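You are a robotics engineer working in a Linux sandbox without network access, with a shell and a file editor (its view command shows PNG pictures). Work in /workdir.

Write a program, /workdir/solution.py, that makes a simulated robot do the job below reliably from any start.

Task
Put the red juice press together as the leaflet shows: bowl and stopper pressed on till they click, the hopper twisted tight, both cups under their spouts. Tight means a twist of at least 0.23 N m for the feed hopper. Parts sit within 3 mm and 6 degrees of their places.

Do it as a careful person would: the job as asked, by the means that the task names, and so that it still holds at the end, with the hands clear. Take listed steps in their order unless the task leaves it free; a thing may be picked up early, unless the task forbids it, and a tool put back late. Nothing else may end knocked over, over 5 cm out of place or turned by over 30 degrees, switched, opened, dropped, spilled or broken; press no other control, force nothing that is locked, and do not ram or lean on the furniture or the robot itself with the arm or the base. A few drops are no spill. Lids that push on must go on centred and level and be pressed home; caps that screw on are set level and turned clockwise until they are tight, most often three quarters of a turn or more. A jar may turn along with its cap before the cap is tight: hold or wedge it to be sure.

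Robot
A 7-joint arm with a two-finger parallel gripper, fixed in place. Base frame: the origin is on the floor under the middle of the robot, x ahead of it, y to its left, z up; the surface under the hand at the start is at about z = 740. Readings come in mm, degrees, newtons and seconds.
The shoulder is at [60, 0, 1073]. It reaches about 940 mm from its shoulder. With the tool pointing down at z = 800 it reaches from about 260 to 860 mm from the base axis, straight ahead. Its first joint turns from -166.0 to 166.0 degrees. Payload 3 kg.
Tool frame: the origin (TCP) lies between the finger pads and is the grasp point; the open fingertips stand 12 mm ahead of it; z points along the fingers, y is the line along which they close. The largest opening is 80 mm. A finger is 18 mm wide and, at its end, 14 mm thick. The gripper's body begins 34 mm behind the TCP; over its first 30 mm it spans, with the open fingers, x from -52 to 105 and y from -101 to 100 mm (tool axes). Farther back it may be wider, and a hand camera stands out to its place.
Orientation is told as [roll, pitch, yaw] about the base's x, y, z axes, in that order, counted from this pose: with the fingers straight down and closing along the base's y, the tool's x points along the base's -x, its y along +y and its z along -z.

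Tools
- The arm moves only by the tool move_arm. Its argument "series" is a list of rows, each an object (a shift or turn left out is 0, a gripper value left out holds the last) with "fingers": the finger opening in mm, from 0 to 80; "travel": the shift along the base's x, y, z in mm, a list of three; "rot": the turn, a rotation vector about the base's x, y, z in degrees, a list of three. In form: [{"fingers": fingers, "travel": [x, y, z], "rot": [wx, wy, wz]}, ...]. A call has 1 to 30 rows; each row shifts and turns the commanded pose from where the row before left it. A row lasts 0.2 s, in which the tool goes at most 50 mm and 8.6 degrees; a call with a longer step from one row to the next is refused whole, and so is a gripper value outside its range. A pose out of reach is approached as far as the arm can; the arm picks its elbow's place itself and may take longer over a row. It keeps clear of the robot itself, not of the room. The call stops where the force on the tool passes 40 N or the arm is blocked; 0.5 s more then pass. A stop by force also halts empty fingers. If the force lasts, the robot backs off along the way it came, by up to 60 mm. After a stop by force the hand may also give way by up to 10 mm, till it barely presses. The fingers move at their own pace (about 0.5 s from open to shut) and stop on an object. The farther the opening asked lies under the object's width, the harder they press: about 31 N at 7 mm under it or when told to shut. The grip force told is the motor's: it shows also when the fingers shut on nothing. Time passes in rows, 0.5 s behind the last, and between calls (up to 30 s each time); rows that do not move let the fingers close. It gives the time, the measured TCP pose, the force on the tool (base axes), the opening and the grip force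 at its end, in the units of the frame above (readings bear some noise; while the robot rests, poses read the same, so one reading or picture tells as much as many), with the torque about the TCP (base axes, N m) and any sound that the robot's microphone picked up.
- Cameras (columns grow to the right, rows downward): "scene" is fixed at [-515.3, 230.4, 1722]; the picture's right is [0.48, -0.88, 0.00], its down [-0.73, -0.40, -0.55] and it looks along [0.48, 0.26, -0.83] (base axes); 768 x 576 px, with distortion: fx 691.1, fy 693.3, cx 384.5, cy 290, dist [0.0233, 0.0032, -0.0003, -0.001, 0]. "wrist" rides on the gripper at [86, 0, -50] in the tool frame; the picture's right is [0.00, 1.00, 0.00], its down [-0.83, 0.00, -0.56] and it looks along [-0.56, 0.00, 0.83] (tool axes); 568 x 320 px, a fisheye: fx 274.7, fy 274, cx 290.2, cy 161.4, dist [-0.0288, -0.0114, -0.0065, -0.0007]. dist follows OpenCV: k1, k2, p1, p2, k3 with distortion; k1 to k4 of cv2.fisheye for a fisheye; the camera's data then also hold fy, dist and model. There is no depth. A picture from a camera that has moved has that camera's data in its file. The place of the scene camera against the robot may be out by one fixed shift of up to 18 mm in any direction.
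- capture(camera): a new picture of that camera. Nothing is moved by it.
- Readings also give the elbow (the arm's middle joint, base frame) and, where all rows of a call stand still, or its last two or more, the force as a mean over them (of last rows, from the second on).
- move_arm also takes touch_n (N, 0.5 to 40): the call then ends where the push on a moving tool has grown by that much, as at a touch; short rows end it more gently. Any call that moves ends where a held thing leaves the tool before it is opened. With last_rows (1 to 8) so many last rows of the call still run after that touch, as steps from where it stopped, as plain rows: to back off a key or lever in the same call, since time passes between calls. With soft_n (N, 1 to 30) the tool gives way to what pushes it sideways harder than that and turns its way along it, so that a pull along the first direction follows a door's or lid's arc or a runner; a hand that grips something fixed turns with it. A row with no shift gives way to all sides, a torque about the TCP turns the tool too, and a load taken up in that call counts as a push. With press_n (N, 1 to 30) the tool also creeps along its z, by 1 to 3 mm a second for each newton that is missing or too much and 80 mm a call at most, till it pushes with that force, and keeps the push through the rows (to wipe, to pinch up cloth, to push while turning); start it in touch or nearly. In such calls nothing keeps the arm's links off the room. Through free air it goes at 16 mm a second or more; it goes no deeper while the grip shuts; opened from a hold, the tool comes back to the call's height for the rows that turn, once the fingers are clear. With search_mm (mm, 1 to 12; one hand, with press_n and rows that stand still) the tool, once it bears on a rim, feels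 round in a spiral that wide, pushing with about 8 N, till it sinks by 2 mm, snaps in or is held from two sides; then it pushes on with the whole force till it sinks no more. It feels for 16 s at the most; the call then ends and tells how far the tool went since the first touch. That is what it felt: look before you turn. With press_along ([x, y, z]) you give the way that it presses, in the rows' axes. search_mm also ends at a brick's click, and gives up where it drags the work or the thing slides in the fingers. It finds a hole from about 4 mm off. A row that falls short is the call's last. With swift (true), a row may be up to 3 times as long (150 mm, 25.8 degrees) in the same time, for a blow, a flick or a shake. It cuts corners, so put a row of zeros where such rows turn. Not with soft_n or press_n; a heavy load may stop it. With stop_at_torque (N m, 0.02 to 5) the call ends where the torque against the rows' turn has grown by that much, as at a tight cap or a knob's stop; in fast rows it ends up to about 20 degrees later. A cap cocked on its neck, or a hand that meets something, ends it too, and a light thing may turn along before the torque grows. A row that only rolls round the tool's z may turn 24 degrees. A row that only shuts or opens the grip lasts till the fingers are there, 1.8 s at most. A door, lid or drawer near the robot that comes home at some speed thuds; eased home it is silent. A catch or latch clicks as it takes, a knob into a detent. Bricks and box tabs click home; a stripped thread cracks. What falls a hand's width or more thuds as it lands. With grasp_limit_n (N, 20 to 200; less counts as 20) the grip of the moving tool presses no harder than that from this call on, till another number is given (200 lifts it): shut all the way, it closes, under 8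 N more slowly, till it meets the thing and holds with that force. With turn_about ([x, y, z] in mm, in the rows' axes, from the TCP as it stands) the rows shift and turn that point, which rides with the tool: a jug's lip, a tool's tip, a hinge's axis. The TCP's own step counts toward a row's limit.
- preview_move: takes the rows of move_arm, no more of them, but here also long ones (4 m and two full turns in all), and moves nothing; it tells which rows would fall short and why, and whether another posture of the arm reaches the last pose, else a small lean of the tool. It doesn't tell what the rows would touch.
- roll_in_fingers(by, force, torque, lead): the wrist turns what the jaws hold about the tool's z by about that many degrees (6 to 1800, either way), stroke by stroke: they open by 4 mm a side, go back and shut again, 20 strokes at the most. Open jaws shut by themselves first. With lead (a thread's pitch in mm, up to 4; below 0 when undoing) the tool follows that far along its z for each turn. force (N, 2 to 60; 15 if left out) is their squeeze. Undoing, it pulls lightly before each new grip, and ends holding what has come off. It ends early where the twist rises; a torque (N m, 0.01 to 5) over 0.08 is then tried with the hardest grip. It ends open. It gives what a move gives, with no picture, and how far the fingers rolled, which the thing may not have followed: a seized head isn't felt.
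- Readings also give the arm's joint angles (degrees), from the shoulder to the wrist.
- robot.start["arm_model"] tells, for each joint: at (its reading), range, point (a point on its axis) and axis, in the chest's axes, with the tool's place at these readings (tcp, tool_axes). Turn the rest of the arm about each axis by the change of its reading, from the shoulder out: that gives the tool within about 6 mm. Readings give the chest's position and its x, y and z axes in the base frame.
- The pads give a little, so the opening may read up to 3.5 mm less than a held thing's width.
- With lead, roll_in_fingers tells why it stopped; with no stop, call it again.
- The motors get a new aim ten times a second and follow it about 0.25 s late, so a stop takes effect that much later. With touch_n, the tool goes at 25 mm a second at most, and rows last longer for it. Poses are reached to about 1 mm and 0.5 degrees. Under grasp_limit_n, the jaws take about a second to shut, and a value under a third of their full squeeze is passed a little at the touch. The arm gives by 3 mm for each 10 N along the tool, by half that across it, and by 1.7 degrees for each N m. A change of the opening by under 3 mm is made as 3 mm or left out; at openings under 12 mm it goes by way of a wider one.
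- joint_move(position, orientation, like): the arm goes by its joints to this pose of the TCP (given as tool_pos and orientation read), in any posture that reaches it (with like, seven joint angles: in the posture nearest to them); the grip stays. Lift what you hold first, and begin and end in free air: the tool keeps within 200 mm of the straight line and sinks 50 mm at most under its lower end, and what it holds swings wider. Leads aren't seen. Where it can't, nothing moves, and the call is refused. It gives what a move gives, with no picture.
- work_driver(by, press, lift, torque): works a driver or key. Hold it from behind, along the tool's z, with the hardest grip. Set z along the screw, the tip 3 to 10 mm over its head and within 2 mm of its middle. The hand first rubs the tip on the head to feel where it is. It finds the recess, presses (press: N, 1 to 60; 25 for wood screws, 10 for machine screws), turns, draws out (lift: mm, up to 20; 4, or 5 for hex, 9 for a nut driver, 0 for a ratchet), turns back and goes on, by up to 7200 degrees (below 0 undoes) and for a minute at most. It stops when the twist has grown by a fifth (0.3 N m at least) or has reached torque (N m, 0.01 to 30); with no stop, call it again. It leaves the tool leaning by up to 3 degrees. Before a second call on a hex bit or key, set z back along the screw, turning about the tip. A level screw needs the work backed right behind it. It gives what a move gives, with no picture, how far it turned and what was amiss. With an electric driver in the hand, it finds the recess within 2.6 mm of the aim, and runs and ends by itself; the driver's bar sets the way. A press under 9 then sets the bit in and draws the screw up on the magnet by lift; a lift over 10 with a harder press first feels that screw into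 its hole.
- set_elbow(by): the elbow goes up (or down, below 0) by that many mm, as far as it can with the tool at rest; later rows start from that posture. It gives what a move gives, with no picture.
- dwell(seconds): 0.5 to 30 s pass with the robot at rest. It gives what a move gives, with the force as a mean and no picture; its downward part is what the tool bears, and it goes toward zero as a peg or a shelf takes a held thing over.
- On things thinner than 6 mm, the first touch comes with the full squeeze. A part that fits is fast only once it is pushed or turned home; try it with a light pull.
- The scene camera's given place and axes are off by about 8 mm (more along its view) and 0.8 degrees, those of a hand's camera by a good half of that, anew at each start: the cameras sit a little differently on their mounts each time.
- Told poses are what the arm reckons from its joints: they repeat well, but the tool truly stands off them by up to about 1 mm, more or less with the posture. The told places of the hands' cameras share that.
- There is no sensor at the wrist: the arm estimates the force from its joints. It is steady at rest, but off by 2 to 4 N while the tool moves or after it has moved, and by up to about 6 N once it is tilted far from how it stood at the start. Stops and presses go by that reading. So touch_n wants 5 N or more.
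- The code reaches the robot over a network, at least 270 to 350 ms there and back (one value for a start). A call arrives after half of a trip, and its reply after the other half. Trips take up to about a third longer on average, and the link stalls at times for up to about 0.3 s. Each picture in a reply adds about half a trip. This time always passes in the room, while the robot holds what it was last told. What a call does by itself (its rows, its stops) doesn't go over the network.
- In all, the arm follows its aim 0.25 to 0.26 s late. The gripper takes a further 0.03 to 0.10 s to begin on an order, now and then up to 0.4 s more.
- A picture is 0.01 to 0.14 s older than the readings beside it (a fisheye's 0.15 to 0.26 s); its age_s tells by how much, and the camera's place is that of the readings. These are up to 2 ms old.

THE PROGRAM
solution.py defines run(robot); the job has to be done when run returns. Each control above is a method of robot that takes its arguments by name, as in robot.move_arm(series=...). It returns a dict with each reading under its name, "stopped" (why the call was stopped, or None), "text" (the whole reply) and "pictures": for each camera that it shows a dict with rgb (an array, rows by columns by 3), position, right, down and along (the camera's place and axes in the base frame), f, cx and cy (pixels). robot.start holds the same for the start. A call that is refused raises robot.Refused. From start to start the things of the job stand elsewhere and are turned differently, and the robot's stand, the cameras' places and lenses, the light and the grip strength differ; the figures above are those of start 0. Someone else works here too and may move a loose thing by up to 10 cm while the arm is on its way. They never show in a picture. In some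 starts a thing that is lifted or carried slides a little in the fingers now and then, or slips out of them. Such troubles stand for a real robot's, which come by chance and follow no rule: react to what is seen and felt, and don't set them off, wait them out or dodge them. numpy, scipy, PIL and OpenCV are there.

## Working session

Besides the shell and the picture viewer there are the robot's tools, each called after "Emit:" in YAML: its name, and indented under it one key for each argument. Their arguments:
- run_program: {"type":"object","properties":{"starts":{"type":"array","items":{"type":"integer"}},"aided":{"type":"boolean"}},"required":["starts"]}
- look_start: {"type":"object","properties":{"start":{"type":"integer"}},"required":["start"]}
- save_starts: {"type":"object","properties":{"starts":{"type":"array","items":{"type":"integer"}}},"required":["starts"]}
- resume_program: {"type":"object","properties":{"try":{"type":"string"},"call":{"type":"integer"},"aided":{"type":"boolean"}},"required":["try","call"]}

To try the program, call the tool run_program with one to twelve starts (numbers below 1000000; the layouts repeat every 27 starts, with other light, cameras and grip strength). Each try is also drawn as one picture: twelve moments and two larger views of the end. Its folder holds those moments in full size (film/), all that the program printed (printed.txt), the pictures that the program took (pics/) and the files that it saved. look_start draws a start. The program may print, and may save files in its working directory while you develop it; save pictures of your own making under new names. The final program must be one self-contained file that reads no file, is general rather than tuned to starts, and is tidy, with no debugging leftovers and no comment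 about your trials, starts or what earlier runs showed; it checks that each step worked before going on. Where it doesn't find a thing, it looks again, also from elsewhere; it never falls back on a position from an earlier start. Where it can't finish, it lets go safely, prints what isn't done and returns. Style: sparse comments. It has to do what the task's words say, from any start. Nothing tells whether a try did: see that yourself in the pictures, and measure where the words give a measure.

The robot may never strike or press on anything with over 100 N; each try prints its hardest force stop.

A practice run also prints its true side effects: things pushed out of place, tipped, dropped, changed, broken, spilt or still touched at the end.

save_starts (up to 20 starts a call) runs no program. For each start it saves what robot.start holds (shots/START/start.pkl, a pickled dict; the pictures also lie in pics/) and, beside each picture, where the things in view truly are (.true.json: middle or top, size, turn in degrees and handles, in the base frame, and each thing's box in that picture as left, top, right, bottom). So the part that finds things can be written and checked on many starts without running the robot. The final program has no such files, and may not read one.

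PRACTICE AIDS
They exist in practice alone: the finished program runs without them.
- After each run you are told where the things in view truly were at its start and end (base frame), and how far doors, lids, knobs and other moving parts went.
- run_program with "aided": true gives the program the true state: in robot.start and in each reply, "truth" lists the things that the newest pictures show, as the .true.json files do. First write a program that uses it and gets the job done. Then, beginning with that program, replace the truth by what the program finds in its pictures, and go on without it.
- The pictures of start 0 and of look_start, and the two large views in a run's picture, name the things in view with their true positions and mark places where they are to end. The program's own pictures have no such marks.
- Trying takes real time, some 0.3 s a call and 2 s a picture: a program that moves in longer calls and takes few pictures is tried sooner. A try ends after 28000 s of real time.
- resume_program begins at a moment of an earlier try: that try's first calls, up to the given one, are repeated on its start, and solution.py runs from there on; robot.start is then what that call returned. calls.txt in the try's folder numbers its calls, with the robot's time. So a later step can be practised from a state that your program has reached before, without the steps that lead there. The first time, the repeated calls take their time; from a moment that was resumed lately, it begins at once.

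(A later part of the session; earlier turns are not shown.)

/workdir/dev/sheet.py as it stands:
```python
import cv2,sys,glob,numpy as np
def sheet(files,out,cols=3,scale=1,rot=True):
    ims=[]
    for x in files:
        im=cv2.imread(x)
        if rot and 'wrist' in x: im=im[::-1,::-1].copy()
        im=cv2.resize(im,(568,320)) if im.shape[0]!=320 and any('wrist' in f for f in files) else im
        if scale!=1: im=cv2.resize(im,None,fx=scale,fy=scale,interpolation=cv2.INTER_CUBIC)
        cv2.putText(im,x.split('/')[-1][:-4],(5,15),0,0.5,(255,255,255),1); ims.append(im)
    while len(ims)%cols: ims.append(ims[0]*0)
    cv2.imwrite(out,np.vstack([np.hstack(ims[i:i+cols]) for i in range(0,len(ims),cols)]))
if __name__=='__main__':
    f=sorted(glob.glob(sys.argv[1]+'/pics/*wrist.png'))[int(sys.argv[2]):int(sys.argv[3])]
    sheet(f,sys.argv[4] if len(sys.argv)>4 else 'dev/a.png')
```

```bash
cd /workdir && head -72 runs/009_start0/printed.txt | cut -c1-210;  python3 dev/sheet.py runs/009_start0 0 30 dev/a.png; ls runs/009_start0/pics | head -5
```

```text
dict_keys(['stopped', 'text', 'time', 'tool_pos', 'orientation', 'ft_force', 'torque', 'opening', 'grasp_force', 'joint angles', 'elbow', "joints allow a turn about the tool's z of", 'chest position', 'chest ax
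1 go [-258.7  378.8 1000.4] {} -> [-157.3, 421.5, 1000.1] [0.0, 0.1, 113.7] F [1.4, 1.5, 1.0] [-0.03, 0.13, -0.05] 50.0 0.1 |  {'out of reach, approached as far as the arm can': "row 6 (row 6: the arm would mee
2 go [-157.3  421.5  880. ] {} -> [-157.6, 422.0, 880.5] [0.0, 0.2, 113.7] F [0.3, 0.0, 1.4] [0.01, -0.03, 0.11] 50.0 0.0 |  {}
3 go [-157.3  421.5  812. ] {} -> [-157.4, 421.4, 811.8] [0.0, 0.2, 113.7] F [0.1, 0.4, 1.3] [0.01, -0.08, 0.18] 50.0 0.0 |  {}
4 grip 75 -> [-157.2, 421.3, 811.9] [0.0, 0.1, 113.7] F [0.3, 0.3, 1.3] [-0.02, 0.0, 0.15] 74.8 0.0 |  {}
5 go [-157.3  421.5 1000. ] {} -> [-156.8, 421.1, 1000.2] [0.0, 0.1, 113.7] F [-0.1, 1.2, -0.6] [-0.21, -0.14, -0.01] 74.8 0.1 |  {}
      {'name': 'wiper cage', 'centre': [-259.0, 378.0, 782.0], 'size': [102.0, 102.0, 68.0], 'yaw': 67.0, 'tilt': 0, 'foot_top_z': [748.0, 816.0]}
7 go [  65.   515.4 1000. ] {} -> [66.4, 515.2, 1000.3] [-0.1, 0.0, 90.2] F [-0.2, 0.6, -0.2] [-0.07, -0.13, 0.06] 74.8 0.1 |  {}
      {'name': 'wiper cage', 'centre': [-259.0, 378.0, 782.0], 'size': [102.0, 102.0, 68.0], 'yaw': 67.0, 'tilt': 0, 'foot_top_z': [748.0, 816.0]}
9 go [ 65.  515.4 920. ] {'touch_n': 6} -> [65.8, 515.5, 932.3] [-0.3, 0.0, 90.3] F [0.7, 0.2, 1.6] [-0.04, 0.11, 0.12] 74.8 0.1 | stopped in row 8: the force on the tool changed by as much a {}
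10 go [ 65.8 515.5 900. ] {'touch_n': 6} -> [65.9, 515.5, 932.3] [-0.4, 0.0, 90.3] F [0.5, 0.2, 1.7] [-0.04, -0.07, 0.01] 74.8 0.7 | stopped in row 4: the force on the tool changed by as much a {}
      {'name': 'wiper cage', 'centre': [-259.0, 378.0, 782.0], 'size': [102.0, 102.0, 68.0], 'yaw': 67.0, 'tilt': 0, 'foot_top_z': [748.0, 816.0]}
12 grip 50 -> [64.6, 515.0, 932.3] [-0.3, 0.0, 90.3] F [0.3, 1.2, -0.3] [-0.06, 0.1, 0.14] 50.0 0.2 |  {}
13 go [  65.9  515.5 1000. ] {} -> [65.2, 515.0, 999.8] [-0.3, -0.1, 90.3] F [1.0, 0.7, -0.9] [-0.07, 0.12, 0.0] 50.0 0.1 |  {}
      {'name': 'wiper cage', 'centre': [-259.0, 378.0, 782.0], 'size': [102.0, 102.0, 68.0], 'yaw': 67.0, 'tilt': 0, 'foot_top_z': [748.0, 816.0]}
15 go [ 459.9  452.7 1000. ] {} -> [458.6, 452.7, 999.9] [0.3, -0.1, 49.6] F [1.2, 1.2, 1.4] [-0.16, -0.16, -0.09] 35.0 0.1 |  {}
16 go [459.9 452.7 900. ] {} -> [459.7, 452.1, 899.8] [0.3, -0.1, 49.6] F [0.9, 2.0, 1.8] [-0.38, 0.12, -0.05] 35.0 0.0 |  {}
17 go [459.9 452.7 818. ] {} -> [459.8, 452.2, 818.0] [0.4, -0.1, 49.6] F [-0.4, 1.7, 1.2] [-0.16, -0.09, 0.04] 35.0 0.1 |  {}
18 grip 60 -> [459.7, 452.2, 818.0] [0.3, -0.1, 49.6] F [-0.6, 1.9, 1.2] [-0.18, -0.09, 0.05] 51.0 0.2 |  {}
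19 go [ 459.9  452.7 1010. ] {} -> [459.3, 451.6, 1009.5] [0.3, -0.1, 49.6] F [0.4, 1.5, -0.6] [-0.12, 0.03, 0.02] 51.0 0.0 |  {}
      {'name': 'strainer basket', 'centre': [460.0, 452.0, 977.0], 'size': [91.0, 91.0, 74.0], 'yaw': -175.0, 'tilt': 0, 'foot_top_z': [940.0, 1014.0]}
21 go [  65.   515.4 1010. ] {} -> [65.8, 514.9, 1009.5] [0.3, -0.1, 90.0] F [-0.2, 1.6, 0.0] [-0.21, 0.0, 0.04] 51.0 0.1 |  {}
      {'name': 'strainer basket', 'centre': [66.0, 516.0, 977.0], 'size': [91.0, 91.0, 74.0], 'yaw': -135.0, 'tilt': 0, 'foot_top_z': [940.0, 1014.0]}
23 go [ 65.  515.4 925. ] {'touch_n': 6} -> [64.5, 515.4, 925.8] [0.3, -0.1, 90.0] F [0.0, 1.6, 0.0] [-0.22, 0.01, 0.01] 51.0 0.1 |  {}
24 go [ 65.  515.4 900. ] {'touch_n': 6} -> [64.6, 515.8, 913.5] [0.3, -0.1, 90.0] F [0.2, 1.3, 2.4] [-0.16, 0.09, 0.12] 51.0 0.1 | stopped in row 9: the force on the tool changed by as much a {}
      {'name': 'strainer basket', 'centre': [65.0, 517.0, 880.0], 'size': [91.0, 91.0, 74.0], 'yaw': -135.0, 'tilt': 0, 'foot_top_z': [843.0, 918.0]}
26 grip 35 -> [64.5, 515.9, 913.4] [0.3, -0.1, 90.0] F [-0.2, 1.6, 1.6] [-0.18, 0.09, 0.11] 35.0 0.0 |  {}
27 go [  64.6  515.8 1000. ] {} -> [64.1, 515.1, 999.2] [0.3, -0.2, 90.0] F [0.0, 0.9, 0.0] [-0.1, -0.09, -0.07] 35.0 0.0 |  {}
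      {'name': 'strainer basket', 'centre': [65.0, 517.0, 880.0], 'size': [91.0, 91.0, 74.0], 'yaw': -135.0, 'tilt': 0, 'foot_top_z': [843.0, 917.0]}
29 go [ 308.  397. 1000.] {} -> [307.6, 396.8, 998.7] [0.1, 0.1, 59.7] F [-0.1, 1.3, 0.6] [-0.16, -0.06, 0.09] 35.0 0.0 |  {}
30 go [308. 397. 900.] {} -> [307.8, 396.1, 898.8] [0.2, 0.2, 59.7] F [-0.2, 0.9, 1.6] [-0.14, 0.04, 0.12] 35.0 0.0 |  {}
31 go [308. 397. 817.] {} -> [307.4, 396.5, 816.0] [0.2, 0.2, 59.7] F [-0.4, 1.3, 0.5] [-0.1, -0.11, 0.19] 35.0 0.1 |  {}
32 grip 0 -> [306.9, 396.4, 816.8] [0.1, 0.1, 59.7] F [-0.5, 0.8, 1.6] [-0.05, 0.04, 0.1] 13.6 30.8 |  {}
33 go [ 308.  397. 1000.] {} -> [307.4, 395.8, 998.7] [0.1, 0.2, 59.7] F [0.8, 0.7, -2.7] [-0.21, 0.04, -0.1] 13.6 30.6 |  {}
      {'name': 'auger', 'centre': [307.0, 397.0, 967.0], 'size': [60.0, 60.0, 72.0], 'yaw': 94.0, 'tilt': 1, 'foot_top_z': [930.0, 1003.0]}
35 go [  65.   515.4 1000. ] {} -> [66.5, 514.1, 999.8] [0.2, 0.1, 89.6] F [0.0, 2.2, -0.8] [-0.28, 0.02, -0.06] 13.6 31.1 |  {}
      {'name': 'auger', 'centre': [67.0, 515.0, 967.0], 'size': [60.0, 60.0, 72.0], 'yaw': 124.0, 'tilt': 1, 'foot_top_z': [931.0, 1004.0]}
37 go [ 65.  515.4 950. ] {'touch_n': 6} -> [64.9, 514.9, 949.1] [0.2, 0.1, 89.6] F [1.1, 1.9, -0.1] [-0.1, -0.02, 0.09] 13.6 31.0 |  {}
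38 go [ 65.  515.4 900. ] {'touch_n': 6} -> [64.6, 514.2, 920.1] [0.2, 0.1, 89.6] F [1.5, 0.6, 1.2] [-0.16, -0.02, 0.16] 13.6 30.9 | stopped in row 18: the force on the tool changed by as much  {}
      {'name': 'auger', 'centre': [65.0, 515.0, 888.0], 'size': [60.0, 60.0, 72.0], 'yaw': 124.0, 'tilt': 0, 'foot_top_z': [851.0, 924.0]}
40 grip 30 -> [64.6, 514.3, 920.1] [0.2, 0.1, 89.6] F [1.3, 1.4, 0.7] [-0.18, 0.01, 0.17] 29.6 0.0 |  {}
41 go [  64.6  514.2 1000. ] {} -> [65.7, 514.4, 1000.5] [0.1, 0.0, 89.6] F [0.3, 1.3, -1.0] [-0.23, 0.04, -0.17] 29.6 0.0 |  {}
      {'name': 'auger', 'centre': [65.0, 515.0, 887.0], 'size': [60.0, 60.0, 72.0], 'yaw': 124.0, 'tilt': 0, 'foot_top_z': [851.0, 923.0]}
43 go [ 457.3  623.  1000. ] {} -> [457.8, 623.0, 999.5] [-0.2, 0.2, -0.1] F [-0.3, 1.1, 0.2] [-0.26, -0.05, 0.11] 79.9 0.1 |  {}
44 go [457.3 623.  900. ] {} -> [458.7, 623.5, 900.4] [-0.1, 0.1, 0.0] F [-0.3, 0.7, 0.2] [-0.13, -0.11, 0.12] 79.9 0.0 |  {}
45 go [457.3 631.1 866.1] {} -> [457.9, 632.0, 868.2] [-7.6, -0.1, 0.1] F [1.1, 2.2, 0.2] [-0.24, 0.11, -0.14] 79.9 0.1 |  {}
46 go [457.3 622.2 800.7] {} -> [457.9, 622.9, 800.9] [-7.6, 0.1, 0.1] F [-0.1, 2.4, 1.5] [-0.18, -0.01, 0.05] 79.9 0.0 |  {}
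47 grip 0 -> [457.7, 622.5, 800.6] [-7.6, 0.1, 0.1] F [0.1, 2.3, 1.1] [-0.21, 0.0, 0.03] 48.3 30.3 |  {}
48 go [ 457.3  622.2 1000. ] {} -> [457.7, 622.1, 999.6] [-7.9, 0.1, 0.1] F [0.9, 2.3, -1.4] [-0.19, 0.09, 0.06] 48.3 30.8 |  {}
49 go [ 457.3  622.2 1000. ] {} -> [457.6, 622.8, 1000.1] [-0.1, 0.0, 0.2] F [0.7, 1.4, -0.9] [-0.23, 0.01, 0.08] 48.3 30.8 |  {}
      {'name': 'feed hopper', 'centre': [457.0, 623.0, 984.0], 'size': [121.0, 121.0, 74.0], 'yaw': -53.0, 'tilt': 0, 'foot_top_z': [947.0, 1021.0]}
51 go [  65.   515.4 1000. ] {} -> [65.3, 514.9, 999.9] [-0.4, 0.0, 130.0] F [1.5, 2.1, -0.2] [-0.15, 0.1, -0.06] 48.3 30.9 |  {}
      {'name': 'feed hopper', 'centre': [66.0, 515.0, 984.0], 'size': [121.0, 121.0, 74.0], 'yaw': 76.0, 'tilt': 0, 'foot_top_z': [947.0, 1021.0]}
53 go [ 65.  515.4 955. ] {'touch_n': 6} -> [66.3, 515.8, 973.6] [-0.2, -0.1, 129.9] F [0.0, 0.9, 2.8] [-0.22, 0.07, 0.15] 48.3 31.2 | stopped in row 16: the force on the tool changed by as much  {}
      {'name': 'feed hopper', 'centre': [67.0, 515.0, 958.0], 'size': [121.0, 121.0, 74.0], 'yaw': 76.0, 'tilt': 0, 'foot_top_z': [920.0, 995.0]}
56 rows {'rot': [0, 0, -4]} x6 {'press_n': 8, 'stop_at_torque': 0.3} -> [65.5, 516.0, 967.1] [-0.1, 0.0, 106.1] F [-1.2, 2.1, 6.0] [-0.19, 0.05, 0.12] 48.3 30.7 |  {'heard': 'pop'}
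      {'name': 'juicing bowl', 'centre': [66.0, 504.0, 879.0], 'size': [137.0, 135.0, 82.0], 'yaw': -1.0, 'tilt': 0, 'foot_top_z': [838.0, 920.0]}
      {'name': 'feed hopper', 'centre': [66.0, 515.0, 951.0], 'size': [121.0, 121.0, 74.0], 'yaw': 52.0, 'tilt': 0, 'foot_top_z': [914.0, 988.0]}
58 rows {'rot': [0, 0, -4]} x6 {'press_n': 8, 'stop_at_torque': 0.3} -> [65.7, 516.2, 966.6] [-0.1, 0.0, 82.0] F [-1.8, 1.5, 6.6] [-0.18, 0.08, 0.18] 48.3 30.8 |  {}
      {'name': 'juicing bowl', 'centre': [66.0, 504.0, 879.0], 'size': [137.0, 135.0, 82.0], 'yaw': -1.0, 'tilt': 0, 'foot_top_z': [838.0, 920.0]}
      {'name': 'feed hopper', 'centre': [66.0, 515.0, 950.0], 'size': [121.0, 121.0, 74.0], 'yaw': 28.0, 'tilt': 0, 'foot_top_z': [913.0, 987.0]}
60 rows {'rot': [0, 0, -4]} x6 {'press_n': 8, 'stop_at_torque': 0.3} -> [65.8, 516.1, 965.7] [-0.1, -0.1, 57.8] F [-0.5, -1.9, 6.8] [-0.13, 0.07, 0.01] 48.3 31.3 |  {}
      {'name': 'juicing bowl', 'centre': [66.0, 504.0, 879.0], 'size': [137.0, 135.0, 82.0], 'yaw': -1.0, 'tilt': 0, 'foot_top_z': [838.0, 920.0]}
      {'name': 'feed hopper', 'centre': [66.0, 515.0, 950.0], 'size': [121.0, 121.0, 74.0], 'yaw': 4.0, 'tilt': 0, 'foot_top_z': [913.0, 987.0]}
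62 rows {'rot': [0, 0, -4]} x6 {'press_n': 8, 'stop_at_torque': 0.3} -> [65.9, 515.9, 964.9] [-0.1, -0.1, 34.8] F [-0.2, 1.1, 1.2] [-0.1, 0.04, 0.08] 48.3 31.2 | stopped in row 6: the torque grew by the amount 
      {'name': 'juicing bowl', 'centre': [66.0, 504.0, 879.0], 'size': [137.0, 135.0, 82.0], 'yaw': -1.0, 'tilt': 0, 'foot_top_z': [838.0, 920.0]}
      {'name': 'feed hopper', 'centre': [66.0, 516.0, 949.0], 'size': [121.0, 121.0, 74.0], 'yaw': -19.0, 'tilt': 0, 'foot_top_z': [912.0, 986.0]}
time: 178.2
tool_pos: [65.9, 515.9, 964.9]
orientation: [-0.1, -0.1, 34.8]
ft_force: [-0.2, 1.1, 1.2]
torque: [-0.1, 0.04, 0.08]
073_wrist.json
073_wrist.png
075_wrist.json
075_wrist.png
079_wrist.json
```

View /workdir/dev/a.png

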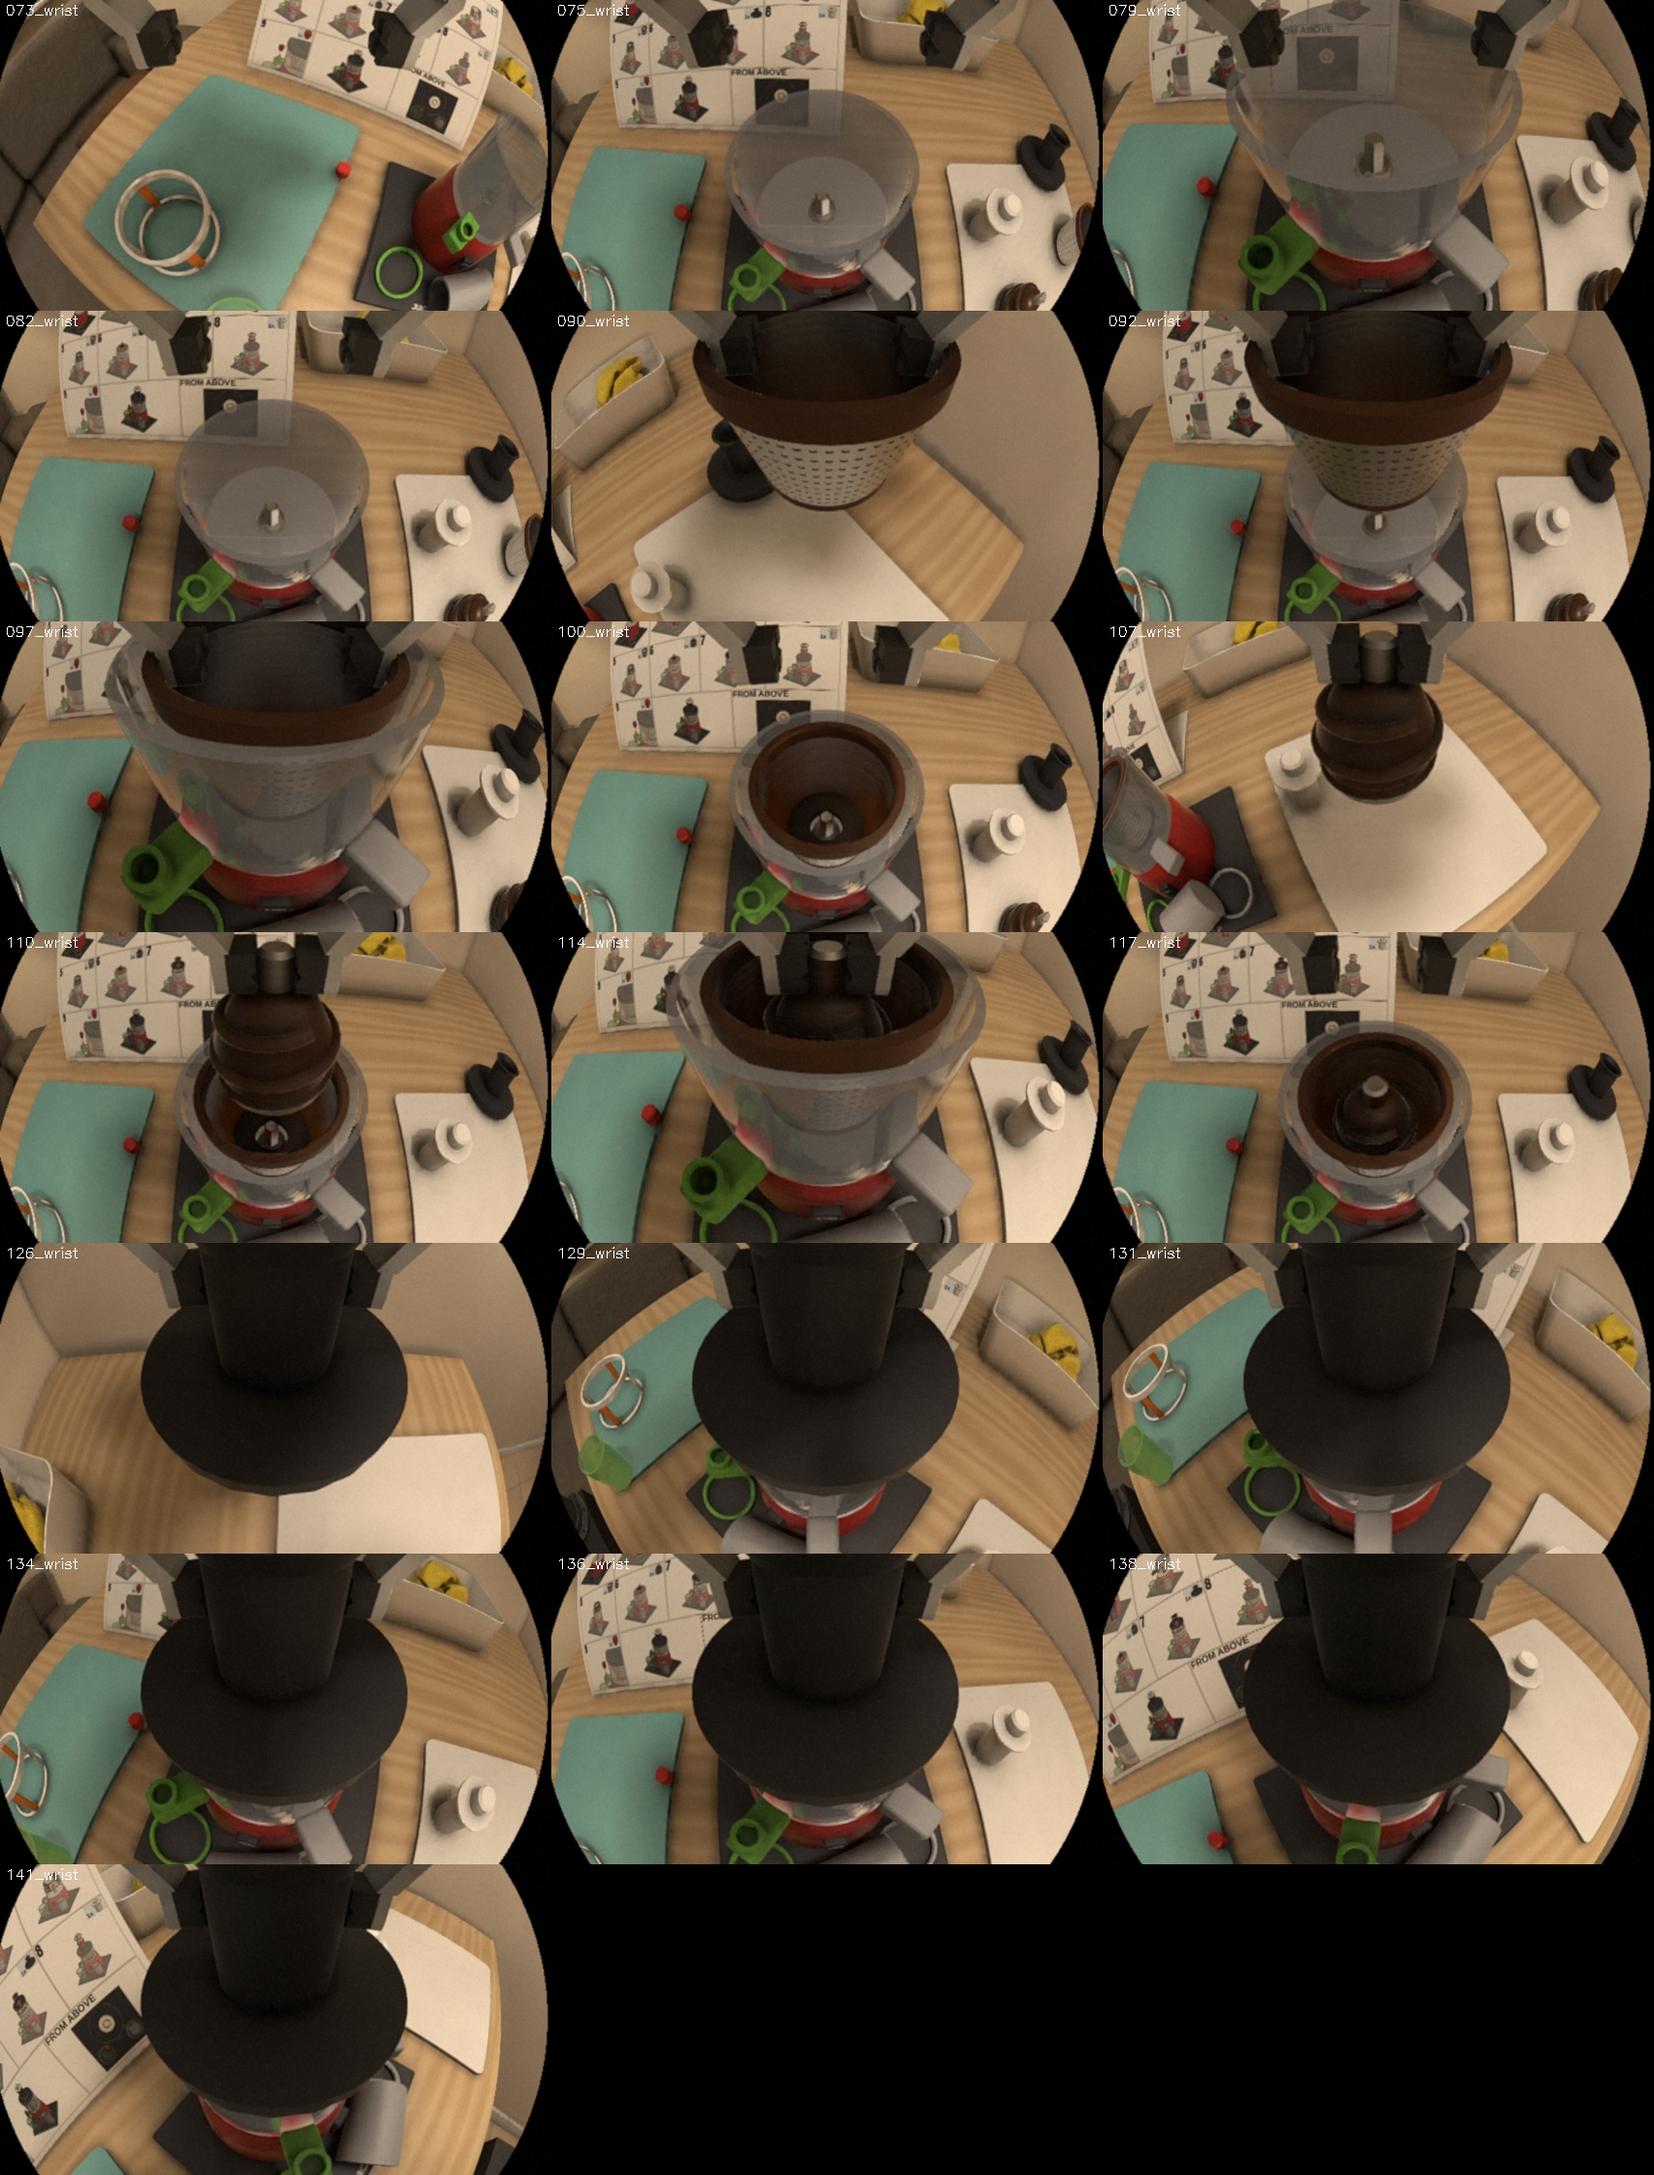

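```bash
cd /workdir; ls; ls dev runs; wc -l dev/*.py solution.py; cat dev/mv.py
```

```text
dev
pics
runs
shots
solution.py
start0
dev:
__pycache__
a.png
b.png
ba.py
cal0.npy
d_auger.png
d_bowl.png
d_cage.png
d_hopper.png
d_juice.png
d_motor.png
d_pulp.png
d_pusher.png
d_stopper.png
d_strainer.png
dims.py
geo.py
meas.py
mv.py
sheet.py
sheet0.png
sheet1.png
sheet2.png
survey.py
vis.py

runs:
002_start1
004_start0
005_start0
006_start0
007_start0
008_start0
009_start0
   39 dev/ba.py
   59 dev/dims.py
   27 dev/geo.py
   23 dev/meas.py
   92 dev/mv.py
   14 dev/sheet.py
   10 dev/survey.py
  106 dev/vis.py
   25 solution.py
  395 total
import numpy as np
from scipy.spatial.transform import Rotation as Rot
R0=np.diag([-1.,1,-1])
def ori(r): return Rot.from_euler('xyz',r['orientation'],degrees=True).as_matrix()@R0
def down(yaw,lean=0): return Rot.from_euler('z',yaw,degrees=True).as_matrix()@Rot.from_euler('y',-lean,degrees=True).as_matrix()@R0
class Arm:
    def __init__(s,robot):
        s.r=robot; s.last=robot.start; s.p=np.array(s.last['tool_pos']); s.R=ori(s.last)
    def go(s,p,R=None,step=45,fingers=None,**kw):
        R=s.R if R is None else R
        d=np.array(p,float)-s.p; w=Rot.from_matrix(R@s.R.T).as_rotvec(degrees=True)
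        n=int(max(1,np.ceil(np.linalg.norm(d)/step),np.ceil(np.linalg.norm(w)/8.4)))
        row={'travel':list(d/n),'rot':list(w/n)}
        if fingers is not None: row['fingers']=fingers
        while n>0:
            k=min(n,30); n-=k
            s.last=s.r.move_arm(series=[row]*k,**kw)
            if s.last['stopped']: break
        s.p=np.array(s.last['tool_pos']); s.R=ori(s.last)
        print('go',np.round(p,1),'->',s.p,s.last['orientation'],s.last['stopped'],s.last['joint angles'])
        return s.last
    def look(s,target,dist,yaw,lean):
        R=down(yaw,lean); al=R@np.array([-.56,0,.83])
        s.go(np.array(target)-al*dist-R@np.array([86,0,-50.]),R)
        return s.r.capture(camera='wrist')

class Kin:
    def __init__(s,start):
        m=start['arm_model']; s.at=np.array(m['at']); s.lim=np.array(m['range'])
        c=np.array(start['chest position']); A=np.array(start['chest axes']).T
        s.pt=np.array(m['point'])@A.T+c; s.ax=np.array(m['axis'])@A.T; s.ax/=np.linalg.norm(s.ax,axis=1)[:,None]
        s.tcp=A@np.array(m['tcp'])+c; s.T=A@np.array(m['tool_axes']).T
    def fk(s,q):
        Rs=Rot.from_rotvec(s.ax*np.radians(q-s.at)[:,None]).as_matrix()
        R=np.eye(3); t=np.zeros(3); P=[];X=[]
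        for i in range(7):
            P.append(R@s.pt[i]+t); X.append(R@s.ax[i])
            t=t+R@(s.pt[i]-Rs[i]@s.pt[i]); R=R@Rs[i]
        return R@s.tcp+t,R@s.T,np.array(P),np.array(X)
    def ik(s,p,R,q=None):
        az=np.degrees(np.arctan2(p[1],p[0]-60)); yaw=np.degrees(np.arctan2(R[0,1]*-1,R[1,1]))
        j7=(az-yaw+45+180)%360-180-45
        q=np.array([az,20,0,110,0,50,j7]) if q is None else np.array(q,float)
        for it in range(60):
            t,M,P,X=s.fk(q)
            e=np.r_[(p-t)/300,Rot.from_matrix(R@M.T).as_rotvec()]
            J=np.vstack([np.cross(X,t-P).T/300,X.T])
            Ji=J.T@np.linalg.inv(J@J.T+1e-4*np.eye(6))
            g=np.zeros(7); g[2]=-np.radians(q[2])*0.5; g[4]=-np.radians(q[4])*0.1
            d=Ji@e+(np.eye(7)-Ji@J)@g*(it<45)
            d*=min(1,0.3/(np.abs(d).max()+1e-9))
            q=np.clip(q+np.degrees(d),s.lim[:,0]+2,s.lim[:,1]-2)
        return q,np.linalg.norm(e)*300
def euler(R): return list(Rot.from_matrix(R@R0.T).as_euler('xyz',degrees=True))
def jm(a,kin,p,R):
    q,e=kin.ik(np.array(p,float),R)
    try: a.last=a.r.joint_move(position=list(map(float,p)),orientation=euler(R),like=list(q))
    except a.r.Refused as x: print('refused',x); return
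    a.p=np.array(a.last['tool_pos']); a.R=ori(a.last)
    print('jm',np.round(p,1),q.round(),round(e,1),'->',a.p,a.last['orientation'],a.last['stopped'],a.last['joint angles'],a.last['time'])

STD={'stopped','text','time','tool_pos','orientation','ft_force','torque','opening','grasp_force','joint angles','elbow',"joints allow a turn about the tool's z of",'chest position','chest axes','truth','pictures','mean force'}
class Arm2:
    def __init__(s,robot):
        s.r=robot; s.last=robot.start; s.p=np.array(s.last['tool_pos']); s.R=ori(s.last); s.n=0
    def note(s,tag,r,rebase=False):
        s.last=r; s.n+=1
        if r['stopped'] or rebase or np.linalg.norm(s.p-r['tool_pos'])>4: s.p=np.array(r['tool_pos']); s.R=ori(r)
        print(s.n,tag,'->',r['tool_pos'],r['orientation'],'F',r['ft_force'],r['torque'],r['opening'],r['grasp_force'],'|',(r['stopped'] or '')[:60],{k:v for k,v in r.items() if k not in STD and not k.startswith('stopped')})
        return r
    def go(s,p,R=None,step=45,fingers=None,**kw):
        R=s.R if R is None else R; p=np.array(p,float)
        d=p-s.p; w=Rot.from_matrix(R@s.R.T).as_rotvec(degrees=True)
        n=int(max(1,np.ceil(np.linalg.norm(d)/step),np.ceil(np.linalg.norm(w)/8.4)))
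        row={'travel':list(d/n),'rot':list(w/n)}
        if fingers is not None: row['fingers']=fingers
        s.p,s.R=p,R
        return s.note(f'go {p.round(1)} {kw}',s.r.move_arm(series=[row]*n,**kw))
    def z(s,z,**kw): return s.go([s.p[0],s.p[1],z],**kw)
    def grip(s,f,**kw): return s.note(f'grip {f}',s.r.move_arm(series=[{'fingers':f}],**kw))
    def rows(s,rows,**kw): return s.note(f'rows {rows[0]} x{len(rows)} {kw}',s.r.move_arm(series=rows,**kw),True)
    def jm(s,kin,p,R):
        q,e=kin.ik(np.array(p,float),R)
        try: r=s.r.joint_move(position=list(map(float,p)),orientation=euler(R),like=list(q))
        except s.r.Refused as x: print('refused',x); return s.go(p,R)
        s.p,s.R=np.array(p,float),R
        return s.note(f'jm {np.round(p,1)} {q.round()} {r["joint angles"]}',r)
    def cap(s,cam,*names):
        r=s.r.capture(camera=cam); s.n+=1
        for t in r.get('truth',[]):
            if any(n in t['name'] for n in names): print('     ',t)
        return r
```

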